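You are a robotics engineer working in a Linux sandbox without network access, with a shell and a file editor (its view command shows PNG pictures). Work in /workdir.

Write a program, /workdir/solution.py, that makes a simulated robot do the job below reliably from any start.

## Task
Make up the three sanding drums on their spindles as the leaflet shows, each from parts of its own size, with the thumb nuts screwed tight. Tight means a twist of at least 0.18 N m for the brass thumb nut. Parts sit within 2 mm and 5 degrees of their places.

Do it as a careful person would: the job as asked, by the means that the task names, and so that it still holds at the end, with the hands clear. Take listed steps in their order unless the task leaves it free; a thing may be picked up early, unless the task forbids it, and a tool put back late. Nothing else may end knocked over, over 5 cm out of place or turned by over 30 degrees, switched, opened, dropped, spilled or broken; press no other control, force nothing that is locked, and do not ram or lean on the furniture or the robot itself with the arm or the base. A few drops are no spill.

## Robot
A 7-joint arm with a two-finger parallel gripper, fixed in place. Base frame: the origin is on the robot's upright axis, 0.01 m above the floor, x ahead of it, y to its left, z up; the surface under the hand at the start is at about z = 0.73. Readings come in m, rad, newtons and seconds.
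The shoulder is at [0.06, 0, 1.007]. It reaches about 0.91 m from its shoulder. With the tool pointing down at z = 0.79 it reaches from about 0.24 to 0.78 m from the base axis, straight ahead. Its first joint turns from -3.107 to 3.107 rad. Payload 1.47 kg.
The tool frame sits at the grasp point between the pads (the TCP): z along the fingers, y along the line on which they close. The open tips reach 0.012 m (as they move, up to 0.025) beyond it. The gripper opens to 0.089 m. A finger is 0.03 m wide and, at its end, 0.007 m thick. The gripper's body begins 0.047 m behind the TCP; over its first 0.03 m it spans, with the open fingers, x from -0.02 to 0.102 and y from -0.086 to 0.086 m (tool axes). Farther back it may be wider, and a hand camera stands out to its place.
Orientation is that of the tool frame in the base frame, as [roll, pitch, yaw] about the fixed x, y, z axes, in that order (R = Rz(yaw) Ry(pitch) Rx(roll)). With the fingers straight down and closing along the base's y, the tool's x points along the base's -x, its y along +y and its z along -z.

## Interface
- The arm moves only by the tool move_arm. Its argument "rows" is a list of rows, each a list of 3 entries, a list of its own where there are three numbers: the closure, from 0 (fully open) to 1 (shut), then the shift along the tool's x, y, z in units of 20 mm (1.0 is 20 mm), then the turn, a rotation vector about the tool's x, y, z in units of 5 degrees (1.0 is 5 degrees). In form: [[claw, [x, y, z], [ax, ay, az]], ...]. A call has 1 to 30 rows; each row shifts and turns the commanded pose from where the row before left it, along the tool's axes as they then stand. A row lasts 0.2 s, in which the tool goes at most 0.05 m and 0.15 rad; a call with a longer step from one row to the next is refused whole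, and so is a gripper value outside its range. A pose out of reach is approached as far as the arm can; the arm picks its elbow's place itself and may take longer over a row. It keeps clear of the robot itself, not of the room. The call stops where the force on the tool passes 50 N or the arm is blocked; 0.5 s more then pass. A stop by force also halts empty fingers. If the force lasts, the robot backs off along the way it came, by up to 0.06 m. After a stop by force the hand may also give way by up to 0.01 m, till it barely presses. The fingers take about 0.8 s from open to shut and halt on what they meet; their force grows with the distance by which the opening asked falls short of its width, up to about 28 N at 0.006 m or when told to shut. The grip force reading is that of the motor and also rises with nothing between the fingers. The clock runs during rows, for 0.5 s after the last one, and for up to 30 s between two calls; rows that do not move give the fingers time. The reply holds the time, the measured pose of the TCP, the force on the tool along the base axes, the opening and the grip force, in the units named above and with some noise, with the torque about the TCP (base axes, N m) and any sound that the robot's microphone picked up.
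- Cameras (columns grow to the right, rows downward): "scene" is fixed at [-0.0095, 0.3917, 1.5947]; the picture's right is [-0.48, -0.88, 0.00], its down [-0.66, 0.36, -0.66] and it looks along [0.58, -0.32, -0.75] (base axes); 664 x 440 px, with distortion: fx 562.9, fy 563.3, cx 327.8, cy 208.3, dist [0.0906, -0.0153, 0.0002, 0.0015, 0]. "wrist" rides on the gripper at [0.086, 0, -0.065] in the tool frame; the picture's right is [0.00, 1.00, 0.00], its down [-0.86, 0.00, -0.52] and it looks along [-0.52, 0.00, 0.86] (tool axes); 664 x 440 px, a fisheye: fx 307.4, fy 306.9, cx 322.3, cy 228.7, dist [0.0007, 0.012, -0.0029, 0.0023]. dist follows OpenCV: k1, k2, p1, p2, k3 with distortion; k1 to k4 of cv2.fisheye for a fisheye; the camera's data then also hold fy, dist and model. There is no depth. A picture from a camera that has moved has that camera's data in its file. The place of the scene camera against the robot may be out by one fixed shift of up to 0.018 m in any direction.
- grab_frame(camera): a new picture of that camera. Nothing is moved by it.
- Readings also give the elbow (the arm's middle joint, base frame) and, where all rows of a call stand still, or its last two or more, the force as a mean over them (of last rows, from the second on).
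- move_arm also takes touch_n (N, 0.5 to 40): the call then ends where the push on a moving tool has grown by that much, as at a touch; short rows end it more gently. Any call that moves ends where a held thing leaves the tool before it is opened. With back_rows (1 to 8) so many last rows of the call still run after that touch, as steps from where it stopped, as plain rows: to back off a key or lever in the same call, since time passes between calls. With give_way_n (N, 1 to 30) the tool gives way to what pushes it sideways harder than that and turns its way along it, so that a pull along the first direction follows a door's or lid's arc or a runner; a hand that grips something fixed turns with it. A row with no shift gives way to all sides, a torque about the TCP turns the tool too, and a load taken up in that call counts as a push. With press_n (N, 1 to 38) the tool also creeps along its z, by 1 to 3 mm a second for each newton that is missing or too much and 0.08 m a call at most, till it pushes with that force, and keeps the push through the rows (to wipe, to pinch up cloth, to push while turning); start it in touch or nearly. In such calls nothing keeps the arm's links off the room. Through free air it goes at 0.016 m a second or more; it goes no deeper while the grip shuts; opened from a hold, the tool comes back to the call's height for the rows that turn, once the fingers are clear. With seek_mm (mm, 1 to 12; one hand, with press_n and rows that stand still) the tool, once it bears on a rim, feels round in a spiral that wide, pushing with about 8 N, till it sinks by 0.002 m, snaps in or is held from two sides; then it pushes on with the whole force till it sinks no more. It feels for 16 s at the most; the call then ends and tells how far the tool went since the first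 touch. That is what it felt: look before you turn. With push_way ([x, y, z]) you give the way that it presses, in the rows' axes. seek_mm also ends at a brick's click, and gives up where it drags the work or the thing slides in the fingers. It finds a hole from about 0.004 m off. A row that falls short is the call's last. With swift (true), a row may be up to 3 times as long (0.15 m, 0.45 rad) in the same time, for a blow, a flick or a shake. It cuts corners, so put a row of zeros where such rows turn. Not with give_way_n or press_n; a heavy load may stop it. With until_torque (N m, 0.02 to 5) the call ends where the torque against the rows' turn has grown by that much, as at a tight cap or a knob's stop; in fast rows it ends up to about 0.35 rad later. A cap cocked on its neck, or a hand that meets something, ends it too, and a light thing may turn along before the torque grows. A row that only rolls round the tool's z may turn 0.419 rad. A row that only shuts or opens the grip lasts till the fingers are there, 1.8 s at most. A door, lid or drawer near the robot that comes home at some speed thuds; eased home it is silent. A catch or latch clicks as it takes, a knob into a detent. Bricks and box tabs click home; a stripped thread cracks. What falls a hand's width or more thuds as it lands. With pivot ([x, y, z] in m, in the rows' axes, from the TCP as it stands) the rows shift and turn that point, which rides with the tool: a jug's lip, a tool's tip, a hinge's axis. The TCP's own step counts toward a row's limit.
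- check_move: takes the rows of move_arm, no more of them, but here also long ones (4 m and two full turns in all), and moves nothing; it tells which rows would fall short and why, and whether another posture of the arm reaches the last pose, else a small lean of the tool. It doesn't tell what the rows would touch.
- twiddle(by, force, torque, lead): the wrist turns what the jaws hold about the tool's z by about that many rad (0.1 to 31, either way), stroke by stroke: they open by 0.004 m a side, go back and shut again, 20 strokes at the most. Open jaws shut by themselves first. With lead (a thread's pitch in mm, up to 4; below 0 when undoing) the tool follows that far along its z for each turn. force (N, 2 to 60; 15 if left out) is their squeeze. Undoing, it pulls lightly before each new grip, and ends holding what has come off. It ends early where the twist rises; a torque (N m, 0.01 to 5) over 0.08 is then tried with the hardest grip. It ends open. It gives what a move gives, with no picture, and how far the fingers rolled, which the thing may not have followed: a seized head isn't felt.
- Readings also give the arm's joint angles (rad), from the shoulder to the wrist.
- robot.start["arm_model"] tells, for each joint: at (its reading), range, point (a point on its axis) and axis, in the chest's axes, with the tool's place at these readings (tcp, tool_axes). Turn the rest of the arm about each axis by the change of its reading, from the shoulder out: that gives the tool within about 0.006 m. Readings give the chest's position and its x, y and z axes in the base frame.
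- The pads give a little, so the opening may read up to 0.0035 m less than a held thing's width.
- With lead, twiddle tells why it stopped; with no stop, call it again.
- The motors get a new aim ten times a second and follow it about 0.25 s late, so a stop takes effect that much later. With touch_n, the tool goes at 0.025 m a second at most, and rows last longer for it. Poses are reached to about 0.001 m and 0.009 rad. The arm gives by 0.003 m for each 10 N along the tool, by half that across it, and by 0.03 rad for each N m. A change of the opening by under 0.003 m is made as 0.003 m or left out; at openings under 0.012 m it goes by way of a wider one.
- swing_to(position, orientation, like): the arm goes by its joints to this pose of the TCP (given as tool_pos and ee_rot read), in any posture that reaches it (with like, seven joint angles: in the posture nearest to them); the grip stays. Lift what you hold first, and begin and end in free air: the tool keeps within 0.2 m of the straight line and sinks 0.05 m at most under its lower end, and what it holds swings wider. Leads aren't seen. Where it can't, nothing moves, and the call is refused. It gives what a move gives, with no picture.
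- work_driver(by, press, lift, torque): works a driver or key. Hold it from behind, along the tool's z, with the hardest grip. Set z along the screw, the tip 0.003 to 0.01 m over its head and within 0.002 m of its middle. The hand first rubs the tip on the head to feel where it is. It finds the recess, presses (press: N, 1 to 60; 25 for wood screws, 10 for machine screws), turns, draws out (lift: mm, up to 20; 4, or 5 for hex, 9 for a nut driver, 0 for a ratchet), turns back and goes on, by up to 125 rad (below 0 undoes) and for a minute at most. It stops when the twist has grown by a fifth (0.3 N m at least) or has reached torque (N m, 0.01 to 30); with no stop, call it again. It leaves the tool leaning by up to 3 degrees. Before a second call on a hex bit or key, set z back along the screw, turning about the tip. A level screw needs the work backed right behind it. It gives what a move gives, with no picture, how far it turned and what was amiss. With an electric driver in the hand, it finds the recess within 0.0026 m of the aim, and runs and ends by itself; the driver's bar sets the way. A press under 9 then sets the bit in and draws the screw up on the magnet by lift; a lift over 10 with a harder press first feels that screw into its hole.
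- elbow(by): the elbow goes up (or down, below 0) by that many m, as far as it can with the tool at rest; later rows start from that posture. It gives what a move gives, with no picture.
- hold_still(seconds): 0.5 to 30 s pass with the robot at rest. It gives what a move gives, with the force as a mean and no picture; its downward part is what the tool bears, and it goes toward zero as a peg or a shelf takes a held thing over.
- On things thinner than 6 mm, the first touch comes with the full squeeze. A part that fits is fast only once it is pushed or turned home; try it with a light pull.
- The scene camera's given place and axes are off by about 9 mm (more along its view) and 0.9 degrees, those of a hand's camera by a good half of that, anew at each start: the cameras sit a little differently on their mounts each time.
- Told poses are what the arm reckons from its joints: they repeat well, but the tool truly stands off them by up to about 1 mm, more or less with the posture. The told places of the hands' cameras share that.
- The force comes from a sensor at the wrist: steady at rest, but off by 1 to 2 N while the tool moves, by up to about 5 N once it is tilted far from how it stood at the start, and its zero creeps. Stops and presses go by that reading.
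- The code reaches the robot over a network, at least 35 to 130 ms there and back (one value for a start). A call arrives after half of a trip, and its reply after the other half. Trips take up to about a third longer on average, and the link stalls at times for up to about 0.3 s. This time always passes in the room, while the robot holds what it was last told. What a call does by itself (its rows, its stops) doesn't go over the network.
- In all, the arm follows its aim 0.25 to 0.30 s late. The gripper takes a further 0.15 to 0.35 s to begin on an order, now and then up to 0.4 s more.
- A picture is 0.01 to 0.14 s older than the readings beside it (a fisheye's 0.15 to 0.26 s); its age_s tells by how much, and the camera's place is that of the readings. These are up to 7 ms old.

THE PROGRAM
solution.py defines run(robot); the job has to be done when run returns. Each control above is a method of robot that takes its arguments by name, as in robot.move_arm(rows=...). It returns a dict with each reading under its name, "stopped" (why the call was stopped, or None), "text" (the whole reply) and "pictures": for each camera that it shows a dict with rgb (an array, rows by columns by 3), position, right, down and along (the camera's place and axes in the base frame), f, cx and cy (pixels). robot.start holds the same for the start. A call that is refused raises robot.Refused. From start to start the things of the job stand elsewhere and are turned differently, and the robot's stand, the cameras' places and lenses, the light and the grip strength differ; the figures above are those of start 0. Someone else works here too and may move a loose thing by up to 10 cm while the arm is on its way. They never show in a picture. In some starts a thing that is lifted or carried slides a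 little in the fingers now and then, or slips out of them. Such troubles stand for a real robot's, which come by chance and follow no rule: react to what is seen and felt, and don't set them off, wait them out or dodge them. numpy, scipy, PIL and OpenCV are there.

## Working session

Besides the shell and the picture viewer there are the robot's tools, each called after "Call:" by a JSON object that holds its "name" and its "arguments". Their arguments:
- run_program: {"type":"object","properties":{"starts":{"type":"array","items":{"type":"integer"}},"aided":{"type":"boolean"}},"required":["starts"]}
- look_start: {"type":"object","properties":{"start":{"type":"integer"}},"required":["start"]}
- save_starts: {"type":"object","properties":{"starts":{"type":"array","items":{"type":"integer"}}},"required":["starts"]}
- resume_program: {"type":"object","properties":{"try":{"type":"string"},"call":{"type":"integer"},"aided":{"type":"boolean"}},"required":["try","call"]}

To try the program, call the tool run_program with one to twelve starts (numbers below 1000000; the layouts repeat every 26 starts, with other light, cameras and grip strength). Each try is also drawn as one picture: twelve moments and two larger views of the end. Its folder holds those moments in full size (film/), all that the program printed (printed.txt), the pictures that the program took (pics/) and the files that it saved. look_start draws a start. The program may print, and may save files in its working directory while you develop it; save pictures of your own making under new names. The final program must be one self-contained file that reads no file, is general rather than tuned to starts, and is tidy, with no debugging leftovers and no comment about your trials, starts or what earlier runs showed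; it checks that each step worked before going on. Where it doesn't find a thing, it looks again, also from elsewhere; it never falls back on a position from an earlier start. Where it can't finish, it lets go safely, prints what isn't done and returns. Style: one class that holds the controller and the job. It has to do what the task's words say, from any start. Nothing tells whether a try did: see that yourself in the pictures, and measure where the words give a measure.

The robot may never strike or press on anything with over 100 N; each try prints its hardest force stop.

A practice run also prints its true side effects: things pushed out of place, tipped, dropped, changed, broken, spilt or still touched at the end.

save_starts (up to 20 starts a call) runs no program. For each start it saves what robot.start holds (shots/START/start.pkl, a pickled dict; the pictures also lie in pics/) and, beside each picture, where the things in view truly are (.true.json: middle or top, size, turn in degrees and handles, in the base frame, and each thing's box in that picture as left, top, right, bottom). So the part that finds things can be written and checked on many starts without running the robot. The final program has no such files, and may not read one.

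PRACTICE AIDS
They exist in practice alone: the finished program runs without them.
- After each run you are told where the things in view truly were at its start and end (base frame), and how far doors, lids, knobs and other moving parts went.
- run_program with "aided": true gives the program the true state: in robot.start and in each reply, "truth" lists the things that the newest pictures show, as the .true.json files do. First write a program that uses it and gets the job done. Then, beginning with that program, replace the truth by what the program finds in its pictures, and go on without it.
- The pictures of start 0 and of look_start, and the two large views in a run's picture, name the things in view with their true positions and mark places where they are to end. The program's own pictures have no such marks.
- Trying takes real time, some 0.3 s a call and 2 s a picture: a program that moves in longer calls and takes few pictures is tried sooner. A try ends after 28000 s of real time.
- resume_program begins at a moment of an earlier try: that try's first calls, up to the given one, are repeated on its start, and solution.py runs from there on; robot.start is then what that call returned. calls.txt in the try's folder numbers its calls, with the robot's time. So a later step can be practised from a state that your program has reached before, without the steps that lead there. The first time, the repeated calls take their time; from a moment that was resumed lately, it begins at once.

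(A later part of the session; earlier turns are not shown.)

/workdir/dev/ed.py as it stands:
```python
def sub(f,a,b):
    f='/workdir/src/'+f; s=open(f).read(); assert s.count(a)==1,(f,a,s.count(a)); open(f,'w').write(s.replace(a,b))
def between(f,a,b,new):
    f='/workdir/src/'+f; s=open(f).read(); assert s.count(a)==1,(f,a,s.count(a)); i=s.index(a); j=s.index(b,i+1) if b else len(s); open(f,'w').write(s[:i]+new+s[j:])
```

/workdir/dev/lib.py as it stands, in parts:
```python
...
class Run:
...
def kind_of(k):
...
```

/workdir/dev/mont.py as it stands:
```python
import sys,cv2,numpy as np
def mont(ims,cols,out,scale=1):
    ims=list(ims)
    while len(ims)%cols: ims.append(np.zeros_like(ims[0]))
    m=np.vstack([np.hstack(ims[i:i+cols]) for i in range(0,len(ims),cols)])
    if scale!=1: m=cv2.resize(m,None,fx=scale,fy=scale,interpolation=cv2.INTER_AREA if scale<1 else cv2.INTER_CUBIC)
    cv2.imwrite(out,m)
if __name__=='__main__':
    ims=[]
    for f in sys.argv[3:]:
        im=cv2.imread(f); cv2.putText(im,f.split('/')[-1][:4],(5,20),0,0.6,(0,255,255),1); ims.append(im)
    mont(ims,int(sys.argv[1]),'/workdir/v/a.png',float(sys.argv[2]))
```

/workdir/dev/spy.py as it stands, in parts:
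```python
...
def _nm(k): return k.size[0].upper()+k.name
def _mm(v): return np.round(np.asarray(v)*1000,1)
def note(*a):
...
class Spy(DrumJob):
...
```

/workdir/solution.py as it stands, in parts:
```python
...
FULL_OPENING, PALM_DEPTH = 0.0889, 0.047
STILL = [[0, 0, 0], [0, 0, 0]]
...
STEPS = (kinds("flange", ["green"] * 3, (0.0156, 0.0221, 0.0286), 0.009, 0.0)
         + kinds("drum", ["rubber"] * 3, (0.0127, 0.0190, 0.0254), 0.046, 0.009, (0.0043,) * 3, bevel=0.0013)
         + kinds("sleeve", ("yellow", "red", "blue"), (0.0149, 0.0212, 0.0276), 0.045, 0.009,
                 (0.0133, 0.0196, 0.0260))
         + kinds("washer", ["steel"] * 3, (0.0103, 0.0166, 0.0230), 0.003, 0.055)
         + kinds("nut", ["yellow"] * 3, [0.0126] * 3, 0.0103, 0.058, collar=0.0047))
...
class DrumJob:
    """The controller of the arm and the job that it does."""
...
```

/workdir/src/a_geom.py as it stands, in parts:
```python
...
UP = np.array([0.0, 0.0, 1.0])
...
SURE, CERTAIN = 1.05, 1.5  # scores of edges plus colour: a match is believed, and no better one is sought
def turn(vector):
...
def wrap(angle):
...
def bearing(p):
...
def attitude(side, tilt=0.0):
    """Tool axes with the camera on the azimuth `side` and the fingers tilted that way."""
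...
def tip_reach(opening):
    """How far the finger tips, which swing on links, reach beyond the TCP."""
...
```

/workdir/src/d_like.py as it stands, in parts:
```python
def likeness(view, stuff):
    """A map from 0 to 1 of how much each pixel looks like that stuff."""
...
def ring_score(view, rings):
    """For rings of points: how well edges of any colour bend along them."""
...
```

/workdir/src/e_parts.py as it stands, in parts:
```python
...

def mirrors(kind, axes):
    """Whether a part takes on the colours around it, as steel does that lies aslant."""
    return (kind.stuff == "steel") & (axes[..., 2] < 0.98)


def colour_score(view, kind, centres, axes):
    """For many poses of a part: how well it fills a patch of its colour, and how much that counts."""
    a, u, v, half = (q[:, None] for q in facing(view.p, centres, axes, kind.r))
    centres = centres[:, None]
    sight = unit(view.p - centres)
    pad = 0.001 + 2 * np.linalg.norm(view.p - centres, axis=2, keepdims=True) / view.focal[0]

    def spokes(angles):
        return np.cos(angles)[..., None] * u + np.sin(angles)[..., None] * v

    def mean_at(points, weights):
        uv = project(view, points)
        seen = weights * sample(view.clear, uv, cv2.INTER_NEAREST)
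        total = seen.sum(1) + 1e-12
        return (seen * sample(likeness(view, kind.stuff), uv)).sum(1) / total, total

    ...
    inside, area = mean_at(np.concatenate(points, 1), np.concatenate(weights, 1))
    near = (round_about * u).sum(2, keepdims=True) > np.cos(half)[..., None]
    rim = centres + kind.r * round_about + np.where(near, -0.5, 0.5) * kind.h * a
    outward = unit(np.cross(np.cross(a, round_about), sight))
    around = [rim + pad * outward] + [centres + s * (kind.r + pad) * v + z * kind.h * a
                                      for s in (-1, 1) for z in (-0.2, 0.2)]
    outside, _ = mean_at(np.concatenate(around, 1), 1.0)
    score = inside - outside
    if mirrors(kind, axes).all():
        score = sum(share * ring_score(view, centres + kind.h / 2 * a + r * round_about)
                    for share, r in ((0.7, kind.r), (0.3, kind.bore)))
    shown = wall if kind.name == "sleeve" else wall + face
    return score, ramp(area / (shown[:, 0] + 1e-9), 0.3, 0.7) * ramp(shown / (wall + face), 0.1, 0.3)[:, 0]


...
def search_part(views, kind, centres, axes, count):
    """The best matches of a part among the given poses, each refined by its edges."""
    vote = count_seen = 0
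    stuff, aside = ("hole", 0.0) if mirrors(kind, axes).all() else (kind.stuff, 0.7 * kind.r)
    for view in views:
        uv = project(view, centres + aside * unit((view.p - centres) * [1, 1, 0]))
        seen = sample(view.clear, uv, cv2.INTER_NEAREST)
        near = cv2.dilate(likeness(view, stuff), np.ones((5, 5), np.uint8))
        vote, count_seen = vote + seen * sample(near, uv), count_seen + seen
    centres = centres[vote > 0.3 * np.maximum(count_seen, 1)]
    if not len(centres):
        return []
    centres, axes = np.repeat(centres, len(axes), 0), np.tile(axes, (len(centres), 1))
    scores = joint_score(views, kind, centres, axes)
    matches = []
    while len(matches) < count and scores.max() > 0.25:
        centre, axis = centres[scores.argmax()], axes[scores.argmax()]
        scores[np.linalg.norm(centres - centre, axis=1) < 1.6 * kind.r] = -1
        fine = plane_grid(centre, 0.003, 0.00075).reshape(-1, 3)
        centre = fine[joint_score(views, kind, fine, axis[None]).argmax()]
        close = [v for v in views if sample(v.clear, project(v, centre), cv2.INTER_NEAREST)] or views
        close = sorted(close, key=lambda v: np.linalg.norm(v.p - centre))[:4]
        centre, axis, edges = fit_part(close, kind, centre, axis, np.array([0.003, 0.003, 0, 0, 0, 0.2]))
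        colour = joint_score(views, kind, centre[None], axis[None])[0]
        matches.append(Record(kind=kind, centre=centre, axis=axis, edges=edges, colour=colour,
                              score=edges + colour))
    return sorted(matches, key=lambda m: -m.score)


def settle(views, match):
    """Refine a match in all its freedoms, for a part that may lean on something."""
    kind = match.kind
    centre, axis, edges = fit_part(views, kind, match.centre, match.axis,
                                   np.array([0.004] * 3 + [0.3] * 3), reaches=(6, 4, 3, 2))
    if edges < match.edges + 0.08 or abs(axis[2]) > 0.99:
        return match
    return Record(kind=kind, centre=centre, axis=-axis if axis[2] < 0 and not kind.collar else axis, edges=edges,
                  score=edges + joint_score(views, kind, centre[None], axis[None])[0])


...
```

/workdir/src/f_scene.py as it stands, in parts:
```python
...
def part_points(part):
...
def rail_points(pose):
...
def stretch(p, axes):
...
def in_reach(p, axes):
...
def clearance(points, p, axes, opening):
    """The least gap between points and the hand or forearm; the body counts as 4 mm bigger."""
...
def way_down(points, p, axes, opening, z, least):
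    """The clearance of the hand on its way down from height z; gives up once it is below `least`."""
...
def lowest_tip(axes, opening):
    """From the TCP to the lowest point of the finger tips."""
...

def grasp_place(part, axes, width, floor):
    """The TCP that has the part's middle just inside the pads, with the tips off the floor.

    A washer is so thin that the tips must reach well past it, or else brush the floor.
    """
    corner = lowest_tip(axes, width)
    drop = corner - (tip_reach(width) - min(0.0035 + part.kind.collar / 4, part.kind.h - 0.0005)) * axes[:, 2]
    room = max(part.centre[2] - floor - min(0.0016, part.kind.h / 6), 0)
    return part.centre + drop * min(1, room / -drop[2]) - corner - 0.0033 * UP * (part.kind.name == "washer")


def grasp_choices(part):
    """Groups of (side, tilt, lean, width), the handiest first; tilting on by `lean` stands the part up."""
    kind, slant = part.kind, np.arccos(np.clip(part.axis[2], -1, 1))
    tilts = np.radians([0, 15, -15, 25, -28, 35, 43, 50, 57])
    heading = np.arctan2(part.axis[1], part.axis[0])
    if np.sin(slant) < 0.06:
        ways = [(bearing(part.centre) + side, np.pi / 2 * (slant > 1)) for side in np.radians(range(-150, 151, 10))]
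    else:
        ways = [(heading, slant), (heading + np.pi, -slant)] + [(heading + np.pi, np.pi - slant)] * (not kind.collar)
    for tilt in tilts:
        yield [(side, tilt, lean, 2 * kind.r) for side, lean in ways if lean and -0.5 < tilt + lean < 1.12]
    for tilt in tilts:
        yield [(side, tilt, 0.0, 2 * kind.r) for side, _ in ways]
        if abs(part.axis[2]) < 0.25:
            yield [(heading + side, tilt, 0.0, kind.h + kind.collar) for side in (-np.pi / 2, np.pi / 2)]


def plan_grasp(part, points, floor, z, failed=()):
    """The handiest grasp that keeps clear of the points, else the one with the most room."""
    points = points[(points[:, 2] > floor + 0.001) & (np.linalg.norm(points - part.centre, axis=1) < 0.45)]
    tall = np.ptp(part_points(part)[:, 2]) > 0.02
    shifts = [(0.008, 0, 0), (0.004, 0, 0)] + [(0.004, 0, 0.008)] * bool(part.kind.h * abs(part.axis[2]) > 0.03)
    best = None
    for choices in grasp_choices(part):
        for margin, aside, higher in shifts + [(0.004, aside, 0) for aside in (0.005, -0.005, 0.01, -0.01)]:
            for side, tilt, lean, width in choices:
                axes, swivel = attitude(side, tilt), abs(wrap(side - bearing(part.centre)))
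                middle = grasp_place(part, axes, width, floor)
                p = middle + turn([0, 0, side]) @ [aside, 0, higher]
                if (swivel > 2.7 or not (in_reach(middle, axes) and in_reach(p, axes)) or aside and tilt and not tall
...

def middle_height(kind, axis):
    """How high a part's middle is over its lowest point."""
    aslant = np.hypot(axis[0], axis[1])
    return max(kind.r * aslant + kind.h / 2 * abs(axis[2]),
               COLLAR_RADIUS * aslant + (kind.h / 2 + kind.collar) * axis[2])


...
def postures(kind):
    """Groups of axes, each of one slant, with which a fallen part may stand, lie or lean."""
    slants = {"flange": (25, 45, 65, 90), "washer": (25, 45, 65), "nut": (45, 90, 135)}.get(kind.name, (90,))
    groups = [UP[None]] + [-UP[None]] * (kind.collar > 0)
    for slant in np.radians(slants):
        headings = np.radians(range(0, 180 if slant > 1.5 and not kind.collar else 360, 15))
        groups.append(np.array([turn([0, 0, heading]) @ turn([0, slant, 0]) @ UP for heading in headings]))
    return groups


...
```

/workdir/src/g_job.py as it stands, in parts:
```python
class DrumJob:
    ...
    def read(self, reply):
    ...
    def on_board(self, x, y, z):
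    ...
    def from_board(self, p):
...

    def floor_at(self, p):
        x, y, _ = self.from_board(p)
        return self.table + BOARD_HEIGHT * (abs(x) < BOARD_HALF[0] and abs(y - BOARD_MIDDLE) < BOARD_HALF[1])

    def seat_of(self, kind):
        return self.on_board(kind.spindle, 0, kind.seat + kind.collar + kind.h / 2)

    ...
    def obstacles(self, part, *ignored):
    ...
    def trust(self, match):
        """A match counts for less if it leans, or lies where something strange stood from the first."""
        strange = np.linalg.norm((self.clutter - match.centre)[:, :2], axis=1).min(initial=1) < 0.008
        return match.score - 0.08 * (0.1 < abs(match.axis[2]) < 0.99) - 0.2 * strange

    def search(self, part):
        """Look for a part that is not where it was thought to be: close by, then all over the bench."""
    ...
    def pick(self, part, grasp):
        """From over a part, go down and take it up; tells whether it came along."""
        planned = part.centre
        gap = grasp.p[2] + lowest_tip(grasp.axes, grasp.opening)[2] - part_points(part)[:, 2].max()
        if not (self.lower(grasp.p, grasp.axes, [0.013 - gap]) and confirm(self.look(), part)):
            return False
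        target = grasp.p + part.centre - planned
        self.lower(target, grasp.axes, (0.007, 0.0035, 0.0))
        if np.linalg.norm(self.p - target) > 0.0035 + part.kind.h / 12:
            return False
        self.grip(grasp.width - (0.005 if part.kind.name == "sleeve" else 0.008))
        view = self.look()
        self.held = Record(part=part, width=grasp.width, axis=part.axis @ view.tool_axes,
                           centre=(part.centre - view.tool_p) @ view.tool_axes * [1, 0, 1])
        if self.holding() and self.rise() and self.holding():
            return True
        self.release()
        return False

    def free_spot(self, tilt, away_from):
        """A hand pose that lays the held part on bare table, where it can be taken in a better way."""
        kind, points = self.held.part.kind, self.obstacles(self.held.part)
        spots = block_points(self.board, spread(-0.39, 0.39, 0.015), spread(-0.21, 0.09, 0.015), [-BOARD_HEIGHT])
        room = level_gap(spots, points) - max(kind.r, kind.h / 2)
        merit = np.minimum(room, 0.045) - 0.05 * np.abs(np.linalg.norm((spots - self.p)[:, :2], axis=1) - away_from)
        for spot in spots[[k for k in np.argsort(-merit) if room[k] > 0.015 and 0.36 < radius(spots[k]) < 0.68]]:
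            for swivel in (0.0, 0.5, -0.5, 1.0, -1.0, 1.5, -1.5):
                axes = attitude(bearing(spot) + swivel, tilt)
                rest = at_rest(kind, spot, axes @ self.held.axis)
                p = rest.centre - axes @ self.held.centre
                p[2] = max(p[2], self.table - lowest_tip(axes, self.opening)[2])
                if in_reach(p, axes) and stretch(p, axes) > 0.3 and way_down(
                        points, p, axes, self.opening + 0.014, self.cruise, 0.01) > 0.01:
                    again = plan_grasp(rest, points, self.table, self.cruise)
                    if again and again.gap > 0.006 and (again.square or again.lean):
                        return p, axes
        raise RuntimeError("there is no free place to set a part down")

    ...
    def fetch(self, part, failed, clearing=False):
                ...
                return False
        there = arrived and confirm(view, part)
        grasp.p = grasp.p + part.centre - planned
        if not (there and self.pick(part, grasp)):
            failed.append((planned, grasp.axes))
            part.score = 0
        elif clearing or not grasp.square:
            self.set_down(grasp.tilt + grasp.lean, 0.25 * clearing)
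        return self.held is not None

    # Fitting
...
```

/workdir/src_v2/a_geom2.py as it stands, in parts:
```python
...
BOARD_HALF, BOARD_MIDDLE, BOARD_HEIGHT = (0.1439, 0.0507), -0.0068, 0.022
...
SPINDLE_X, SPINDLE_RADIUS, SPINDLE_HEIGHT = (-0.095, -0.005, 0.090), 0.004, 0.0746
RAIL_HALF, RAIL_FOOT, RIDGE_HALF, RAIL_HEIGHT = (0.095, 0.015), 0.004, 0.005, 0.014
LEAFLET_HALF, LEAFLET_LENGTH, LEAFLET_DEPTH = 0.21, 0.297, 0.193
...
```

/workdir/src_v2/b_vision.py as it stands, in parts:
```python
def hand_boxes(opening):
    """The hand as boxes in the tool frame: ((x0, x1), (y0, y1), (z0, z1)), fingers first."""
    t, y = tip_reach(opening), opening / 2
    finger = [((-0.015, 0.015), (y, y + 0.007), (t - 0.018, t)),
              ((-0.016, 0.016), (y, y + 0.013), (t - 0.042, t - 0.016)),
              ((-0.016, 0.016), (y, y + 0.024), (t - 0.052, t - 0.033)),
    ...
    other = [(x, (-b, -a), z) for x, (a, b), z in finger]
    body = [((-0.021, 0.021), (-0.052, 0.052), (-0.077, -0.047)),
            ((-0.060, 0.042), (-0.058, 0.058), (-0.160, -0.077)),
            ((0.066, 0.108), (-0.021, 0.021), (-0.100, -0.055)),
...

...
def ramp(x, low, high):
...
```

```bash
cd /workdir && cat > /tmp/e.py <<'E'
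exec(open('dev/ed.py').read())
sub('a_geom2.py','(0.095, 0.015), 0.004, 0.005, 0.014','(0.0985, 0.017), 0.004, 0.0055, 0.014')
sub('b_vision.py','(-0.077, -0.047)','(-0.080, -0.047)')
sub('b_vision.py','(-0.160, -0.077)','(-0.160, -0.080)')
sub('e_parts.py','or abs(axis[2]) > 0.99:','or not leans(axis):')
sub('e_parts.py','def settle(','''def leans(axis):
    return 0.12 < abs(axis[2]) < 0.99


def settle(''')
sub('g_job.py','0.08 * (0.1 < abs(match.axis[2]) < 0.99)','0.08 * leans(match.axis)')
sub('f_scene.py','''    slants = {"flange": (25, 45, 65, 90), "washer": (25, 45, 65), "nut": (45, 90, 135)}.get(kind.name, (90,))
    groups = [UP[None]] + [-UP[None]] * (kind.collar > 0)
    for slant in np.radians(slants):
''','''    groups = [UP[None]] + [-UP[None]] * (kind.collar > 0)
    for slant in np.radians([90] * (kind.name != "washer") + [25, 45, 65] + [120, 150] * (kind.collar > 0)):
''')
between('f_scene.py','def grasp_place(','def middle_height(','''def grasp_place(part, axes, width, floor):
    """The TCP that has the part's middle just inside the pads, with the tips off the floor."""
    kind, corner = part.kind, lowest_tip(axes, width)
    inside = 0.0058 if kind.name == "washer" else 0.0035 + kind.collar / 4
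    drop = corner - (tip_reach(width) - inside) * axes[:, 2]
    room = max(part.centre[2] - floor - min(0.0016, kind.h / 6), 0)
    return part.centre + drop * min(1, room / -drop[2]) - corner


def grasp_choices(part, yaw):
    """Groups of (side, tilt, lean, width), the handiest first; tilting on by `lean` stands the part up."""
    kind, slant = part.kind, np.arccos(np.clip(part.axis[2], -1, 1))
    tilts = np.radians([0, 15, -15, 25, -28, 35, 43, 50, 57])
    heading = np.arctan2(part.axis[1], part.axis[0])
    round_about = yaw + np.radians(range(-90, 270, 10))
    if np.sin(slant) < 0.06:
        ways = [(side, np.pi / 2 * (slant > 1)) for side in round_about]
    else:
        ways = [(heading, slant), (heading + np.pi, -slant)] + [(heading + np.pi, np.pi - slant)] * (not kind.collar)
    for tilt in tilts:
        yield [(side, tilt, lean, 2 * kind.r) for side, lean in ways if lean and -0.5 < tilt + lean < 1.12]
    for tilt in tilts:
        yield [(side, tilt, 0.0, 2 * kind.r) for side, _ in ways]
        if abs(part.axis[2]) < 0.25:
            yield [(heading + side, tilt, 0.0, kind.h + kind.collar) for side in (-np.pi / 2, np.pi / 2)]


def plan_grasp(part, points, floor, z, yaw, failed=()):
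    """The handiest grasp that keeps clear of the points, else the one with the most room.

    The hand comes down from the height z. An attitude that has failed counts as one with hardly any room.
    """
    points = points[(points[:, 2] > floor + 0.001) & (np.linalg.norm(points - part.centre, axis=1) < 0.45)]
    tall = np.ptp(part_points(part)[:, 2]) > 0.02
    shifts = [(0.008, 0, 0), (0.004, 0, 0)] + [(0.004, 0, 0.008)] * bool(part.kind.h * abs(part.axis[2]) > 0.03)
    shifts += [(0.004, way * aside, 0) for aside in (0.0025, 0.005, 0.0075, 0.01) for way in (1, -1)]
    best = None
    for choices in grasp_choices(part, yaw):
        for margin, aside, higher in shifts:
            for side, tilt, lean, width in choices:
                axes, swivel = attitude(side, tilt), abs(wrap(side - bearing(part.centre)))
                middle = grasp_place(part, axes, width, floor)
                p = middle + turn([0, 0, side]) @ [aside, 0, higher]
                if swivel > 2.7 or not (in_reach(middle, axes) and in_reach(p, axes)) or aside and tilt and not tall:
                    continue
                least = best.merit + 0.001 * swivel if best else -1
                gap = 0.0005 if any(np.trace(axes.T @ tried) > 2.85 for tried in failed) else 1.0
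                if gap > least:
                    gap = min(gap, way_down(points, p, axes, width + 2 * margin, z, least))
                if gap > least:
                    gap = min(gap, clearance(points, p, axes, width) + 0.002)
                if gap > least:
                    best = Record(p=p, axes=axes, width=width, opening=width + 2 * margin, tilt=tilt, lean=lean,
                                  gap=gap, merit=gap - 0.001 * swivel,
                                  square=not (tilt or aside) and part.axis[2] > 0.998)
            if best and best.gap > 0.003:
                return best
    return best


''')
sub('g_job.py','''        target = grasp.p + part.centre - planned
''','''        target = grasp.p + part.centre - planned
        if part.centre[2] - self.floor_at(part.centre) < 0.003:
            target[2] -= 0.0033  # so flat a part is caught only by tips that brush the floor
''')
sub('g_job.py','plan_grasp(rest, points, self.table, self.cruise)','plan_grasp(rest, points, self.table, self.cruise, self.board[3])')
sub('g_job.py','''self.cruise,
                              [axes for''','''self.cruise,
                              self.board[3], [axes for''')
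E
python3 /tmp/e.py; cat > dev/t_gap.py <<'E'
exec(open('dev/lib.py').read())
import time
R=Run(sys.argv[1]); j=R.job
for p in j.loose+j.fitted: p.kind=kind_of(p.kind)
j.fixtures[1]=rail_points(np.append(j.on_board(0,0.1,-BOARD_HEIGHT),j.board[3])); print('leaflet',j.from_board(j.fixtures[2][[0,35]]))
for kk in ('Swasher','Mwasher'):
  k=kind_of(kk)
  for y in (0.044+k.r,0.0635,0.083-k.r,0.117+k.r,0.145,0.16):
    row=[]
    for x in (-0.095,-0.06,-0.005,0.045,0.09):
        part=Record(kind=k,centre=j.on_board(x,y,-0.0205),axis=UP,score=2); t=time.time()
        g=plan_grasp(part,j.obstacles(part),j.table,j.cruise,j.board[3])
        row.append('%5.1f s%4.0f t%3.0f a%2.0f'%(g.gap*1000,np.degrees(wrap(np.arctan2(g.axes[0,1],-g.axes[1,1])-j.board[3]-np.pi/2)),np.degrees(g.tilt),np.linalg.norm((g.p-grasp_place(part,g.axes,g.width,j.table))[:2])*1000))
    print(kk,round(y*1000),' |'.join(row))
E
python3 dev/t_gap.py 024_start49
```

```text
leaflet [[-0.1676  0.1544 -0.022 ]
 [ 0.2503  0.1963 -0.022 ]]
Swasher 54   0.2 s -10 t  0 a10 |  1.5 s   0 t  0 a 8 |  3.7 s   0 t  0 a10 |  3.1 s   0 t  0 a10 |  3.1 s   0 t  0 a10
Swasher 64   0.3 s   0 t  0 a 3 |  1.5 s   0 t  0 a 0 |  3.6 s   0 t  0 a 0 |  3.6 s   0 t  0 a 0 |  3.6 s   0 t  0 a 0
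Swasher 73   0.9 s -30 t  0 a 2 |  1.3 s   0 t  0 a10 |  2.8 s   0 t  0 a 8 |  2.8 s   0 t  0 a10 |  2.8 s   0 t  0 a10
Swasher 127   3.4 s  50 t 15 a 0 |  1.0 s -10 t 25 a 0 |  7.0 s   0 t 25 a 0 |  3.2 s  10 t 25 a 0 |  6.3 s -20 t 15 a 0
Swasher 145   1.4 s  10 t 35 a 0 |  4.5 s  10 t 35 a 0 |  5.5 s   0 t 25 a 0 |  4.6 s -50 t 15 a 0 |  3.5 s -40 t 15 a 0
Swasher 160  -0.0 s  10 t 35 a 0 |  0.2 s  20 t 43 a 0 |  0.4 s -10 t 35 a 0 |  1.1 s   0 t 35 a 0 |  4.1 s  10 t 35 a 0
Mwasher 61   0.7 s   0 t  0 a 0 |  2.9 s   0 t  0 a 3 |  3.2 s   0 t  0 a 3 |  3.2 s   0 t  0 a 3 |  3.2 s   0 t  0 a 3
Mwasher 64   0.2 s   0 t  0 a 3 |  2.5 s   0 t  0 a 0 |  3.6 s   0 t  0 a 0 |  3.6 s   0 t  0 a 0 |  3.6 s   0 t  0 a 0
Mwasher 66   0.5 s -10 t  0 a 0 |  2.2 s   0 t  0 a 3 |  4.0 s   0 t  0 a 3 |  4.0 s   0 t  0 a 3 |  4.0 s   0 t  0 a 3
Mwasher 134   5.2 s  10 t 25 a 0 |  6.8 s -10 t 25 a 0 |  9.2 s   0 t 25 a 0 | 12.7 s   0 t 25 a 0 |  7.2 s -30 t 15 a 0
Mwasher 145   1.6 s  10 t 35 a 0 |  4.3 s  10 t 35 a 0 |  6.4 s  10 t 25 a 0 |  9.3 s  10 t 25 a 0 |  3.0 s -40 t 15 a 0
Mwasher 160   0.3 s  10 t 35 a 0 | -0.6 s   0 t 43 a 0 |  0.6 s -10 t 35 a 0 |  1.7 s  10 t 35 a 0 |  4.3 s  10 t 35 a 0
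```

```bash
cd /workdir && cat > dev/drops.py <<'E'

class Dropper(Spy):
    """test harness: lets go of things at random moments"""
    RATE=0.45; MOST=2; IN_RISE=0.5
    def __init__(s,robot):
        Spy.__init__(s,robot); s.rng=np.random.default_rng(int(np.abs(np.asarray(robot.start['joint angles'])).sum()*1000)+SEED); s.fuse=None; s.count={}
    def rise(s):
        if s.held and sys._getframe(1).f_code.co_name=='pick':
            k=_nm(s.held.part.kind); s.fuse=None
            if s.rng.random()<s.RATE and s.count.get(k,0)<s.MOST:
                s.count[k]=s.count.get(k,0)+1
                s.fuse=('rise',s.rng.uniform(0.2,1)) if s.rng.random()<s.IN_RISE else ('travel',min(s.rng.uniform(0.05,1.1),1))
        return Spy.rise(s)
    def follow(s,poses,**o):
        if not s.held or s.fuse is None or sys._getframe(2).f_code.co_name!=s.fuse[0] or len(poses)<3: return Spy.follow(s,poses,**o)
        f=max(int(s.fuse[1]*len(poses))-1,0); kick=np.r_[s.rng.normal(0,0.008,2),0]*(s.fuse[0]=='rise')
        rows,p,axes=[],s.p,s.axes
        for i,(q,a) in enumerate((poses+poses[-1:]*3)[:f+3]):
            q=q+kick*max(i-f+1,0)
            rows.append([s.claw if i<f else s.claw-0.2,(axes.T@(q-p)/0.02).tolist(),(Rotation.from_matrix(axes.T@a).as_rotvec(degrees=True)/5).tolist()]); p,axes=q,a
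        rows+=[[s.claw-0.2]+STILL]*2; s.fuse=None
        for part in (rows[:-20],rows[-20:],[[s.claw-0.2]+STILL]*2,[[s.claw]+STILL]*2):
            if part: s.read(s.robot.r.move_arm(rows=part)); s.robot.n+=1
        note('DROP',_nm(s.held.part.kind),s.robot.n,np.round(_mm(s.from_board(s.p))))
        return False
JOB=Dropper; SEED=0
E
cat > dev/mkresume.py <<'E'
"""usage: mkresume.py RUN NFITTED LAST [python lines]  -> writes solution.py, prints the call to resume from"""
exec(open('dev/lib.py').read())
import base64,zlib
R=Run(sys.argv[1]); n=int(sys.argv[2])
i=[i for i,d in enumerate(R.log) if len(pickle.loads(d['state'])[1])==n and d['tag']=='fetch'][0]
st={k:v for k,v in vars(R.job).items() if k in('mount','lens','board','table','cruise','fixtures','clutter')}
st['loose'],st['fitted']=pickle.loads(R.log[i]['state'])
st['fixtures'][1]=rail_points(np.append(R.job.on_board(0,0.1,-BOARD_HEIGHT),R.job.board[3]))
code=''.join(open(f).read() for f in sorted(glob.glob('src/*.py'))+['dev/spy.py','dev/drops.py'])
code+=f'''
import base64,zlib
class Resumer(JOB):
    def map_bench(s):
        vars(s).update(pickle.loads(zlib.decompress(base64.b64decode({base64.b64encode(zlib.compress(pickle.dumps(st)))!r}))))
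        for p in s.loose+s.fitted: p.kind=[k for k in STEPS if _nm(k)==_nm(p.kind)][0]
        s.claw=1-s.opening/FULL_OPENING; s.robot.n={R.log[i-1]['call']}
    def fit(s,part):
        if len(s.fitted)<{sys.argv[3]}: DrumJob.fit(s,part)
JOB=Resumer
'''+'\n'.join(sys.argv[4:])+'\n'
open('solution.py','w').write(code); print('resume at',R.log[i-1]['call'])
E
sed -i "s/print('.'\*2000); print('\\\\n'.join(e for e in EVENTS if not e.startswith(('DROP','search',/print('.'*2000); print('\\\\n'.join(e for e in dict.fromkeys(EVENTS) if not e.startswith(('DROP','search',/" dev/spy.py; python3 dev/mkresume.py 024_start49 9 12 'JOB.RATE=0.8; JOB.MOST=5; JOB.IN_RISE=0.7'; python3 -c "import solution"
```

```text
resume at 1029
```

Call:
{"name": "resume_program", "arguments": {"try": "024_start49", "call": 1029, "aided": true}}

```text
start 49: the program ran to its end; ended at 3737 s after 1020 calls; force stops 0; side effects: sd flange large was dropped, not set down; sd drum large was dropped, not set down; sd drum medium was dropped, not set down; picture: runs/025_start49/film.png
truly, at the start (base frame, m): small flange middle [0.75, 0.363, 0.744], turned -81.0 degrees; small rubber drum middle [0.463, 0.441, 0.762], turned 11.0 degrees; small sanding sleeve middle [0.705, -0.333, 0.762], turned -135.0 degrees; small washer middle [0.736, 0.082, 0.755], turned -82.0 degrees; medium flange middle [0.473, 0.234, 0.744], turned -88.0 degrees; medium rubber drum middle [0.648, 0.291, 0.762], turned 172.0 degrees; medium sanding sleeve middle [0.555, -0.365, 0.762], turned 173.0 degrees; medium washer middle [0.746, 0.021, 0.755], turned -82.0 degrees; large flange middle [0.64, 0.382, 0.744], turned 111.0 degrees; large rubber drum middle [0.468, 0.091, 0.762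], turned 146.0 degrees; large sanding sleeve middle [0.51, -0.2, 0.762], turned -63.0 degrees; large washer middle [0.728, 0.154, 0.755], turned -82.0 degrees; brass thumb nut middle [0.728, -0.185, 0.747], turned 168.0 degrees; brass thumb nut middle [0.763, -0.068, 0.747], turned -31.0 degrees; brass thumb nut middle [0.549, 0.018, 0.747], turned -110.0 degrees
truly, at the end (base frame, m): 
........................................................................................................................................................................................................................................................................................................................................................................................................................................................................................................................................................................................................................................................................................................................................................................................................................................................................................................................................................................................................................................................................................................................................................................................................................................................................................................................................................................................................................................................................................................................................................................................................................................................................................................................................................................................................................................................................................................................................................................................
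tight Swasher -2.1
tight Swasher -2.2
tight Swasher -0.0
unconfirmed fetch Swasher v 41 e 0.29 c 0.42 1
tight Swasher -0.8
unconfirmed fetch Swasher v 66 e 0.17 c 0.08 255
tight Swasher -0.4
unconfirmed fetch Swasher v 74 e 0.00 c 0.01 None
tight Swasher -0.2
unconfirmed pick Swasher v 100 e 0.26 c 0.21 None
unconfirmed pick Swasher v 127 e 0.50 c 0.10 None
unconfirmed pick Swasher v 182 e 0.33 c 0.20 None
unconfirmed fetch Swasher v 221 e 0.29 c 0.80 None
unconfirmed pick Swasher v 261 e 0.33 c 0.17 None
unconfirmed fetch Swasher v 287 e 0.31 c 0.91 None
fitted 9 twists cpu 1317
```

```bash
cd /workdir && cat > dev/brief.sh <<'E'
#!/bin/bash
# short story of a try
for d in "$@"; do echo "== $d"; sed '/^\.\.\.\./,$d' $d/printed.txt | grep -E "^!! (DROP|search|pick failed|unconf|slipped|slide|off)|^ plan|set down|Stopped|thread_on \w+ True" | uniq -w 95 | sed -E 's/^!! //; s/ \[[^]]*\] \[[^]]*\] r / r /; s/ width.*square/ sq/; s/ stretch.*//; s/(set down \w+) call [0-9]+ (\S+).*/\1 \2/; s/ cpu.*//; s/(thread_on \w+) True.*/\1/; s/ +/ /g; s/\. / /g; s/True call/c/'; done
E
chmod +x dev/brief.sh; dev/brief.sh runs/025*
```

```text
== runs/025_start49
 plan Swasher r 0.682 side -89 tilt 0 lean 0 gap 5.3 sq True
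DROP Swasher 1049 [-64 32 139.]
search Swasher c 1050 v 3 + 4 moved 16 at [-53 44 2.] tilt 0 score 1.94 err (1.0, 0)
 plan Swasher r 0.629 side -5 tilt -15 lean 0 gap -2.1 sq False
pick failed Swasher 1072
search Swasher c 1072 v 9 + 4 moved 1 at [-53 44 2.] tilt 0 score 1.94 err (0.9, 0)
 plan Swasher r 0.629 side -5 tilt -15 lean 0 gap -2.1 sq False
pick failed Swasher 1096
search Swasher c 1096 v 15 + 4 moved 0 at [-53 44 2.] tilt 0 score 1.95 err (1.0, 0)
 plan Swasher r 0.629 side -5 tilt -15 lean 0 gap -2.2 sq False
pick failed Swasher 1120
search Swasher c 1120 v 21 + 4 moved 0 at [-53 44 2.] tilt 0 score 1.95 err (0.9, 0)
 plan Swasher r 0.629 side -5 tilt -15 lean 0 gap -2.1 sq False
pick failed Swasher 1145
search Swasher c 1145 v 27 + 4 moved 0 at [-53 44 2.] tilt 0 score 1.94 err (0.9, 0)
 plan Swasher r 0.629 side -5 tilt -15 lean 0 gap -2.1 sq False
DROP Swasher 1177 [-89 54 97.]
pick failed Swasher 1178
search Swasher c 1178 v 34 + 4 moved 39 at [-90 57 -20.] tilt 0 score 1.82 err (1.1, 0)
 plan Swasher r 0.646 side -8 tilt 0 lean 0 gap -0.0 sq False
 plan Swasher r 0.646 side -8 tilt 0 lean 0 gap 3.1 sq False
 plan Lwasher r 0.686 side 85 tilt 0 lean 0 gap 9.5 sq True
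DROP Lwasher 1213 [-103 61 138.]
 set down Lwasher 0.0
 plan Swasher r 0.646 side -8 tilt 0 lean 0 gap 3.1 sq False
unconfirmed fetch Swasher v 41 e 0.29 c 0.42 1
search Swasher c 1218 v 42 + 21 moved 256 at [162 105 -6.] tilt 15 score 1.32 err (255.8, 0)
 plan Swasher r 0.708 side 90 tilt -15 lean 0 gap -0.8 sq False
 plan Swasher r 0.708 side 90 tilt 0 lean -15 gap 20.0 sq False
 plan Mnut r 0.707 side -57 tilt 0 lean 0 gap 4.1 sq True
DROP Mnut 1302 [147 80 79.]
pick failed Mnut 1303
 plan Swasher r 0.708 side 90 tilt 0 lean -15 gap 20.0 sq False
unconfirmed fetch Swasher v 66 e 0.17 c 0.08 255
search Swasher c 1312 v 67 + 4 moved 120 at [270 53 -6.] tilt 16 score 1.33 err (358.9, 0)
 plan Swasher r 0.692 side -55 tilt 0 lean -16 gap -0.4 sq False
 plan Lnut r 0.694 side -47 tilt 0 lean 0 gap 4.0 sq True
DROP Lnut 1343 [274 58 118.]
pick failed Lnut 1344
 plan Swasher r 0.692 side -55 tilt 0 lean -16 gap 20.0 sq False
unconfirmed fetch Swasher v 74 e 0.00 c 0.01 None
search Swasher c 1352 v 75 + 21 moved 269 at [ 47 -97 -4.] tilt 19 score 1.28 err None
 plan Swasher r 0.489 side 45 tilt 25 lean -19 gap -0.2 sq False
 plan Swasher r 0.489 side -135 tilt 0 lean 19 gap 9.8 sq False
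 plan Snut r 0.490 side 16 tilt 0 lean 0 gap 3.8 sq True
DROP Snut 1435 [ 61 -126 138.]
pick failed Snut 1436
 plan Swasher r 0.489 side -135 tilt 0 lean 19 gap 9.8 sq False
unconfirmed pick Swasher v 100 e 0.26 c 0.21 None
pick failed Swasher 1444
search Swasher c 1444 v 101 + 25 moved 7 at [ 53 -102 -11.] tilt 22 score 1.29 err None
 plan Swasher r 0.484 side -79 tilt 0 lean -22 gap 12.1 sq False
unconfirmed pick Swasher v 127 e 0.50 c 0.10 None
pick failed Swasher 1532
search Swasher c 1532 v 128 + 25 moved 4 at [ 51 -105 -11.] tilt 26 score 1.28 err None
 plan Swasher r 0.481 side 13 tilt 0 lean 26 gap 5.3 sq False
pick failed Swasher 1627
search Swasher c 1627 v 156 + 25 moved 2 at [ 52 -103 -10.] tilt 18 score 1.39 err None
 plan Swasher r 0.483 side -131 tilt 0 lean -18 gap 13.0 sq False
unconfirmed pick Swasher v 182 e 0.33 c 0.20 None
pick failed Swasher 1713
search Swasher c 1713 v 183 + 38 moved 228 at [152 101 -14.] tilt 45 score 1.13 err None
 plan Swasher r 0.701 side -96 tilt 0 lean 45 gap 20.0 sq False
unconfirmed fetch Swasher v 221 e 0.29 c 0.80 None
search Swasher c 1839 v 222 + 38 moved 136 at [288 90 -14.] tilt 17 score 1.15 err None
 plan Swasher r 0.734 side -24 tilt 15 lean -17 gap 20.0 sq False
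unconfirmed pick Swasher v 261 e 0.33 c 0.17 None
pick failed Swasher 1965
search Swasher c 1965 v 262 + 25 moved 302 at [ 54 -101 -11.] tilt 21 score 1.31 err None
 plan Swasher r 0.485 side 118 tilt 0 lean 21 gap 9.0 sq False
unconfirmed fetch Swasher v 287 e 0.31 c 0.91 None
Stopped: the small washer could not be fitted Not done: small washer, medium washer, large washer, small nut, medium nut, large nut.
```

```bash
cd /workdir && cat > /tmp/e.py <<'E'
exec(open('dev/ed.py').read())
between('g_job.py','    def floor_at(','    def seat_of(','''    def floor_under(self, part):
        raised = part.centre[2] - middle_height(part.kind, part.axis) > self.board[2] - 0.004
        return self.board[2] if raised else self.table

''')
sub('g_job.py','self.floor_at(part.centre) < 0.003','self.floor_under(part) < 0.003')
sub('g_job.py','self.floor_at(part.centre)','self.floor_under(part)')
sub('d_like.py','''            "hole"''','''            "mirror": lambda: ramp(np.hypot(red, yellow), 0.28, 0.18) * ramp(light, 0.3, 0.45),
            "hole"''')
sub('e_parts.py','''    centres = centres[:, None]
    sight''','''    centres, stuff = centres[:, None], stuff_of(kind, axes[0])
    sight''')
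sub('e_parts.py','likeness(view, kind.stuff), uv)).sum(1)','likeness(view, stuff), uv)).sum(1)')
between('e_parts.py','def mirrors(','def colour_score(','''def stuff_of(kind, axis):
    """What a part looks like: steel that lies aslant takes on the colours around it."""
    return "mirror" if kind.stuff == "steel" and axis[2] < 0.98 else kind.stuff


''')
sub('e_parts.py','''    if mirrors(kind, axes).all():
        score = sum(share * ring_score(view, centres + kind.h / 2 * a + r * round_about)
                    for share''','''    if stuff == "mirror":
        score = inside * sum(share * ring_score(view, centres + kind.h / 2 * a + r * round_about)
                             for share''')
sub('e_parts.py','if mirrors(kind, axes).all() else','if stuff_of(kind, axes[0]) == "mirror" else')
E
python3 /tmp/e.py;  python3 dev/t_search.py '025*' | cut -c1-150; ONLY=washer python3 dev/t_search.py '022_start39'
```

```text
025_start49 Swasher 3 true tilt 0 | 1.94 t0 e1.0; 0.45 t0 e149.7; | next 0.45 t0 e149.7 n 2 cpu 0
025_start49 Swasher 9 true tilt 0 | 1.94 t0 e0.9; | next [] n 1 cpu 0
025_start49 Swasher 15 true tilt 0 | 1.95 t0 e1.0; 0.45 t12 e148.1; | next 0.38 t0 e147.1 n 2 cpu 1
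025_start49 Swasher 21 true tilt 0 | 1.95 t0 e0.9; 0.44 t12 e148.1; | next 0.38 t0 e146.6 n 3 cpu 1
025_start49 Swasher 27 true tilt 0 | 1.94 t0 e0.9; 0.42 t11 e147.7; | next 0.38 t0 e146.1 n 2 cpu 0
025_start49 Swasher 34 true tilt 0 | 1.82 t0 e1.1; 0.23 t15 e215.0; | next 0.35 t0 e212.2 n 3 cpu 1
025_start49 Swasher 42 true tilt 0 | 0.74 t70 e203.3; 0.68 t0 e1.1; | next 0.68 t0 e1.1 n 33 cpu 12
025_start49 Swasher 67 true tilt 0 | 0.60 t69 e93.3; 0.53 t66 e142.6; | next 0.53 t66 e142.6 n 14 cpu 10
025_start49 Swasher 75 true tilt None | 0.62 t32 eNone; 0.58 t47 eNone; | next 0.39 t66 eNone n 9 cpu 7
025_start49 Swasher 101 true tilt None | 0.71 t29 eNone; 0.66 t0 eNone; | next 0.66 t0 eNone n 34 cpu 13
025_start49 Swasher 128 true tilt None | 0.70 t0 eNone; 0.58 t0 eNone; | next 0.55 t0 eNone n 34 cpu 12
025_start49 Swasher 156 true tilt None | 0.60 t0 eNone; 0.57 t0 eNone; | next 0.57 t0 eNone n 47 cpu 13
025_start49 Swasher 183 true tilt None | 0.64 t36 eNone; 0.57 t0 eNone; | next 0.66 t0 eNone n 39 cpu 14
025_start49 Swasher 222 true tilt None | 0.68 t29 eNone; 0.60 t28 eNone; | next 0.60 t28 eNone n 17 cpu 15
025_start49 Swasher 262 true tilt None | 0.64 t46 eNone; 0.60 t30 eNone; | next 0.47 t0 eNone n 10 cpu 6
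022_start39 Mwasher 159 true tilt 136 | 1.22 t41 e1.8; 1.21 t40 e1.7; | next 0.51 t31 e116.4 n 6 cpu 17
022_start39 Mwasher 227 true tilt 136 | 0.54 t46 e188.0; 0.41 t65 e185.8; | next [] n 3 cpu 1
```

```bash
cd /workdir && cat > /tmp/e.py <<'E'
exec(open('dev/ed.py').read())
sub('g_job.py','''        return self.held is not None
''','''        if clearing and part.score < SURE:
            self.search(part)
        return self.held is not None
''')
E
python3 /tmp/e.py; python3 dev/mkresume.py 024_start49 9 12 'JOB.RATE=0.8; JOB.MOST=4; JOB.IN_RISE=0.7; SEED=1'; python3 -c "import solution"
```

```text
resume at 1029
```

Call:
{"name": "resume_program", "arguments": {"try": "024_start49", "call": 1029, "aided": true}}

```text
start 49: the program ran to its end; ended at 2960 s after 773 calls; force stops 1, the hardest at 50 N; side effects: sd flange large was dropped, not set down; sd drum large was dropped, not set down; sd drum medium was dropped, not set down; picture: runs/026_start49/film.png
truly, at the start (base frame, m): small flange middle [0.75, 0.363, 0.744], turned -81.0 degrees; small rubber drum middle [0.463, 0.441, 0.762], turned 11.0 degrees; small sanding sleeve middle [0.705, -0.333, 0.762], turned -135.0 degrees; small washer middle [0.736, 0.082, 0.755], turned -82.0 degrees; medium flange middle [0.473, 0.234, 0.744], turned -88.0 degrees; medium rubber drum middle [0.648, 0.291, 0.762], turned 172.0 degrees; medium sanding sleeve middle [0.555, -0.365, 0.762], turned 173.0 degrees; medium washer middle [0.746, 0.021, 0.755], turned -82.0 degrees; large flange middle [0.64, 0.382, 0.744], turned 111.0 degrees; large rubber drum middle [0.468, 0.091, 0.762], turned 146.0 degrees; large sanding sleeve middle [0.51, -0.2, 0.762], turned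 -63.0 degrees; large washer middle [0.728, 0.154, 0.755], turned -82.0 degrees; brass thumb nut middle [0.728, -0.185, 0.747], turned 168.0 degrees; brass thumb nut middle [0.763, -0.068, 0.747], turned -31.0 degrees; brass thumb nut middle [0.549, 0.018, 0.747], turned -110.0 degrees
truly, at the end (base frame, m): small flange middle [0.625, 0.17, 0.766], turned -55.0 degrees; small rubber drum middle [0.625, 0.171, 0.793], turned 52.0 degrees; small sanding sleeve middle [0.625, 0.17, 0.793], turned 166.0 degrees; small washer middle [0.625, 0.171, 0.818], turned -84.0 degrees; medium flange middle [0.637, 0.081, 0.766], turned -63.0 degrees; medium rubber drum middle [0.637, 0.081, 0.793], turned -161.0 degrees; medium sanding sleeve middle [0.638, 0.081, 0.793], turned -94.0 degrees; medium washer middle [0.638, 0.081, 0.818], turned -54.0 degrees; large flange middle [0.65, -0.013, 0.766], turned -175.0 degrees; large rubber drum middle [0.65, -0.013, 0.793], turned 91.0 degrees; large sanding sleeve middle [0.65, -0.013, 0.793], turned -113.0 degrees; large washer middle [0.65, -0.013, 0.818], turned 89.0 degrees; brass thumb nut middle [0.728, -0.185, 0.747], turned 168.0 degrees; brass thumb nut middle [0.763, -0.068, 0.747], turned -31.0 degrees; brass thumb nut middle [0.549, 0.018, 0.747], turned -110.0 degrees
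.............................................................................................................................................................................................................................................................................................................................................................................................................................................................................................................................................................................................................................................................................................................................................................................................................................................................................................................................................................................................................................................................................................................................................................................................................................................................................................................................................................................................................................................................................................................................................................................................................................................................................................................................................................................................................................................................................................................................................................................................................................................................................
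unconfirmed pick Swasher v 8 e 0.30 c 0.00 3
tight Swasher -1.6
1096 2: the force on the tool passed its
tight Swasher 1.4
tight Swasher 2.4
unconfirmed pick Mwasher v 63 e 0.50 c -0.10 3
tight Mwasher 0.5
unconfirmed pick Mwasher v 69 e 0.47 c -0.02 3
unconfirmed pick Mwasher v 75 e 0.41 c 0.01 3
unconfirmed pick Mwasher v 81 e 0.44 c 0.01 3
unconfirmed pick Mwasher v 94 e 0.44 c -0.01 3
unconfirmed pick Mwasher v 100 e 0.45 c -0.06 3
tight Mwasher -1.2
tight Lwasher 1.2
fitted 12 twists cpu 206
```

```bash
cd /workdir && dev/brief.sh runs/026*
```

```text
== runs/026_start49
 plan Swasher r 0.682 side -89 tilt 0 lean 0 gap 5.3 sq True
DROP Swasher 1047 [ 32 113 139.]
pick failed Swasher 1048
search Swasher c 1048 v 3 + 4 moved 28 at [ 20 123 -20.] tilt 0 score 1.23 err (2.7, 166)
 plan Swasher r 0.707 side 2 tilt 25 lean 0 gap 3.4 sq False
unconfirmed pick Swasher v 8 e 0.30 c 0.00 3
pick failed Swasher 1069
search Swasher c 1069 v 9 + 4 moved 1 at [ 20 123 -16.] tilt 25 score 1.38 err (1.6, 166)
 plan Swasher r 0.707 side -20 tilt 15 lean 25 gap -1.6 sq False
pick failed Swasher 1099
search Swasher c 1099 v 16 + 4 moved 4 at [ 20 128 -20.] tilt 0 score 1.96 err None
 plan Swasher r 0.711 side -18 tilt 15 lean 0 gap 1.4 sq False
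DROP Swasher 1132 [ 4 148 139.]
pick failed Swasher 1133
search Swasher c 1133 v 23 + 4 moved 13 at [ 21 140 -20.] tilt 0 score 1.96 err (0.7, 0)
 plan Swasher r 0.724 side -48 tilt 15 lean 0 gap 5.7 sq False
pick failed Swasher 1162
search Swasher c 1162 v 30 + 4 moved 4 at [ 24 138 -20.] tilt 0 score 1.97 err (1.0, 0)
 plan Swasher r 0.722 side 52 tilt 15 lean 0 gap 3.4 sq False
DROP Swasher 1196 [ -7 174 119.]
pick failed Swasher 1197
search Swasher c 1197 v 37 + 4 moved 22 at [ 9 154 -20.] tilt 0 score 1.96 err (0.8, 0)
 plan Swasher r 0.738 side 31 tilt 43 lean 0 gap 3.3 sq False
pick failed Swasher 1222
search Swasher c 1222 v 43 + 4 moved 0 at [ 9 154 -20.] tilt 0 score 1.96 err (0.7, 0)
 plan Swasher r 0.738 side -39 tilt 50 lean 0 gap 2.4 sq False
 set down Swasher 50.0
 plan Swasher r 0.673 side 3 tilt 0 lean 0 gap 20.0 sq True
 thread_on Swasher
 plan Mwasher r 0.687 side 76 tilt 0 lean 0 gap 7.0 sq True
DROP Mwasher 1311 [ 80 124 81.]
pick failed Mwasher 1312
search Mwasher c 1312 v 58 + 4 moved 27 at [ 74 127 -20.] tilt 0 score 1.51 err (2.7, 9)
 plan Mwasher r 0.714 side 6 tilt 15 lean 0 gap 3.3 sq False
unconfirmed pick Mwasher v 63 e 0.50 c -0.10 3
pick failed Mwasher 1335
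search Mwasher c 1335 v 64 + 4 moved 1 at [ 74 127 -20.] tilt 0 score 1.49 err (2.7, 9)
 plan Mwasher r 0.714 side -4 tilt 15 lean 0 gap 0.5 sq False
unconfirmed pick Mwasher v 69 e 0.47 c -0.02 3
pick failed Mwasher 1358
search Mwasher c 1358 v 70 + 4 moved 0 at [ 74 127 -20.] tilt 0 score 1.45 err (2.7, 9)
 plan Mwasher r 0.714 side -4 tilt 15 lean 0 gap 0.5 sq False
unconfirmed pick Mwasher v 75 e 0.41 c 0.01 3
pick failed Mwasher 1381
search Mwasher c 1381 v 76 + 4 moved 0 at [ 74 127 -20.] tilt 0 score 1.49 err (2.7, 9)
 plan Mwasher r 0.714 side -4 tilt 15 lean 0 gap 0.5 sq False
unconfirmed pick Mwasher v 81 e 0.44 c 0.01 3
pick failed Mwasher 1404
search Mwasher c 1404 v 82 + 4 moved 0 at [ 74 127 -18.] tilt 9 score 1.82 err (0.6, 9)
 plan Mwasher r 0.714 side 13 tilt 15 lean 9 gap 0.5 sq False
DROP Mwasher 1437 [ 64 124 138.]
pick failed Mwasher 1438
search Mwasher c 1438 v 89 + 4 moved 2 at [ 72 128 -20.] tilt 0 score 1.54 err (2.7, 9)
 plan Mwasher r 0.715 side -4 tilt 15 lean 0 gap 0.5 sq False
unconfirmed pick Mwasher v 94 e 0.44 c -0.01 3
pick failed Mwasher 1459
search Mwasher c 1459 v 95 + 4 moved 0 at [ 72 128 -20.] tilt 0 score 1.40 err (2.7, 9)
 plan Mwasher r 0.715 side -4 tilt 15 lean 0 gap 0.5 sq False
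unconfirmed pick Mwasher v 100 e 0.45 c -0.06 3
pick failed Mwasher 1482
search Mwasher c 1482 v 101 + 4 moved 0 at [ 72 127 -18.] tilt 9 score 1.83 err (0.6, 9)
 plan Mwasher r 0.714 side 13 tilt 15 lean 9 gap 0.5 sq False
DROP Mwasher 1515 [ 87 120 98.]
pick failed Mwasher 1516
search Mwasher c 1516 v 108 + 4 moved 5 at [ 73 123 -17.] tilt 9 score 1.79 err (0.9, 11)
 plan Mwasher r 0.710 side 9 tilt 25 lean 9 gap -1.2 sq False
DROP Mwasher 1549 [ 89 122 119.]
pick failed Mwasher 1550
search Mwasher c 1550 v 115 + 4 moved 35 at [104 138 -20.] tilt 0 score 1.97 err None
 plan Mwasher r 0.729 side -31 tilt 15 lean 0 gap 6.7 sq False
 set down Mwasher 15.0
 plan Mwasher r 0.622 side 0 tilt 0 lean 0 gap 20.0 sq True
 thread_on Mwasher
 plan Lwasher r 0.686 side 85 tilt 0 lean 0 gap 10.2 sq True
DROP Lwasher 1637 [-66 70 139.]
pick failed Lwasher 1638
search Lwasher c 1638 v 130 + 4 moved 20 at [-68 80 -12.] tilt 22 score 1.72 err (0.8, 22)
 plan Lwasher r 0.666 side -4 tilt 0 lean -22 gap 1.2 sq False
 set down Lwasher -22.0
 plan Lwasher r 0.678 side 2 tilt 0 lean 0 gap 20.0 sq True
DROP Lwasher 1693 [-195 3 138.]
search Lwasher c 1694 v 140 + 4 moved 42 at [-212 41 -20.] tilt 0 score 1.98 err (0.7, 0)
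 plan Lwasher r 0.658 side 12 tilt 0 lean 0 gap 20.0 sq True
DROP Lwasher 1724 [-247 36 138.]
pick failed Lwasher 1725
search Lwasher c 1725 v 147 + 4 moved 14 at [-224 41 -20.] tilt 0 score 1.98 err (0.9, 0)
 plan Lwasher r 0.662 side 1 tilt 0 lean 0 gap 20.0 sq True
DROP Lwasher 1755 [-229 48 138.]
pick failed Lwasher 1756
search Lwasher c 1756 v 154 + 4 moved 5 at [-226 45 -20.] tilt 0 score 1.98 err (0.8, 0)
 plan Lwasher r 0.666 side -30 tilt 0 lean 0 gap 20.0 sq True
 thread_on Lwasher
```

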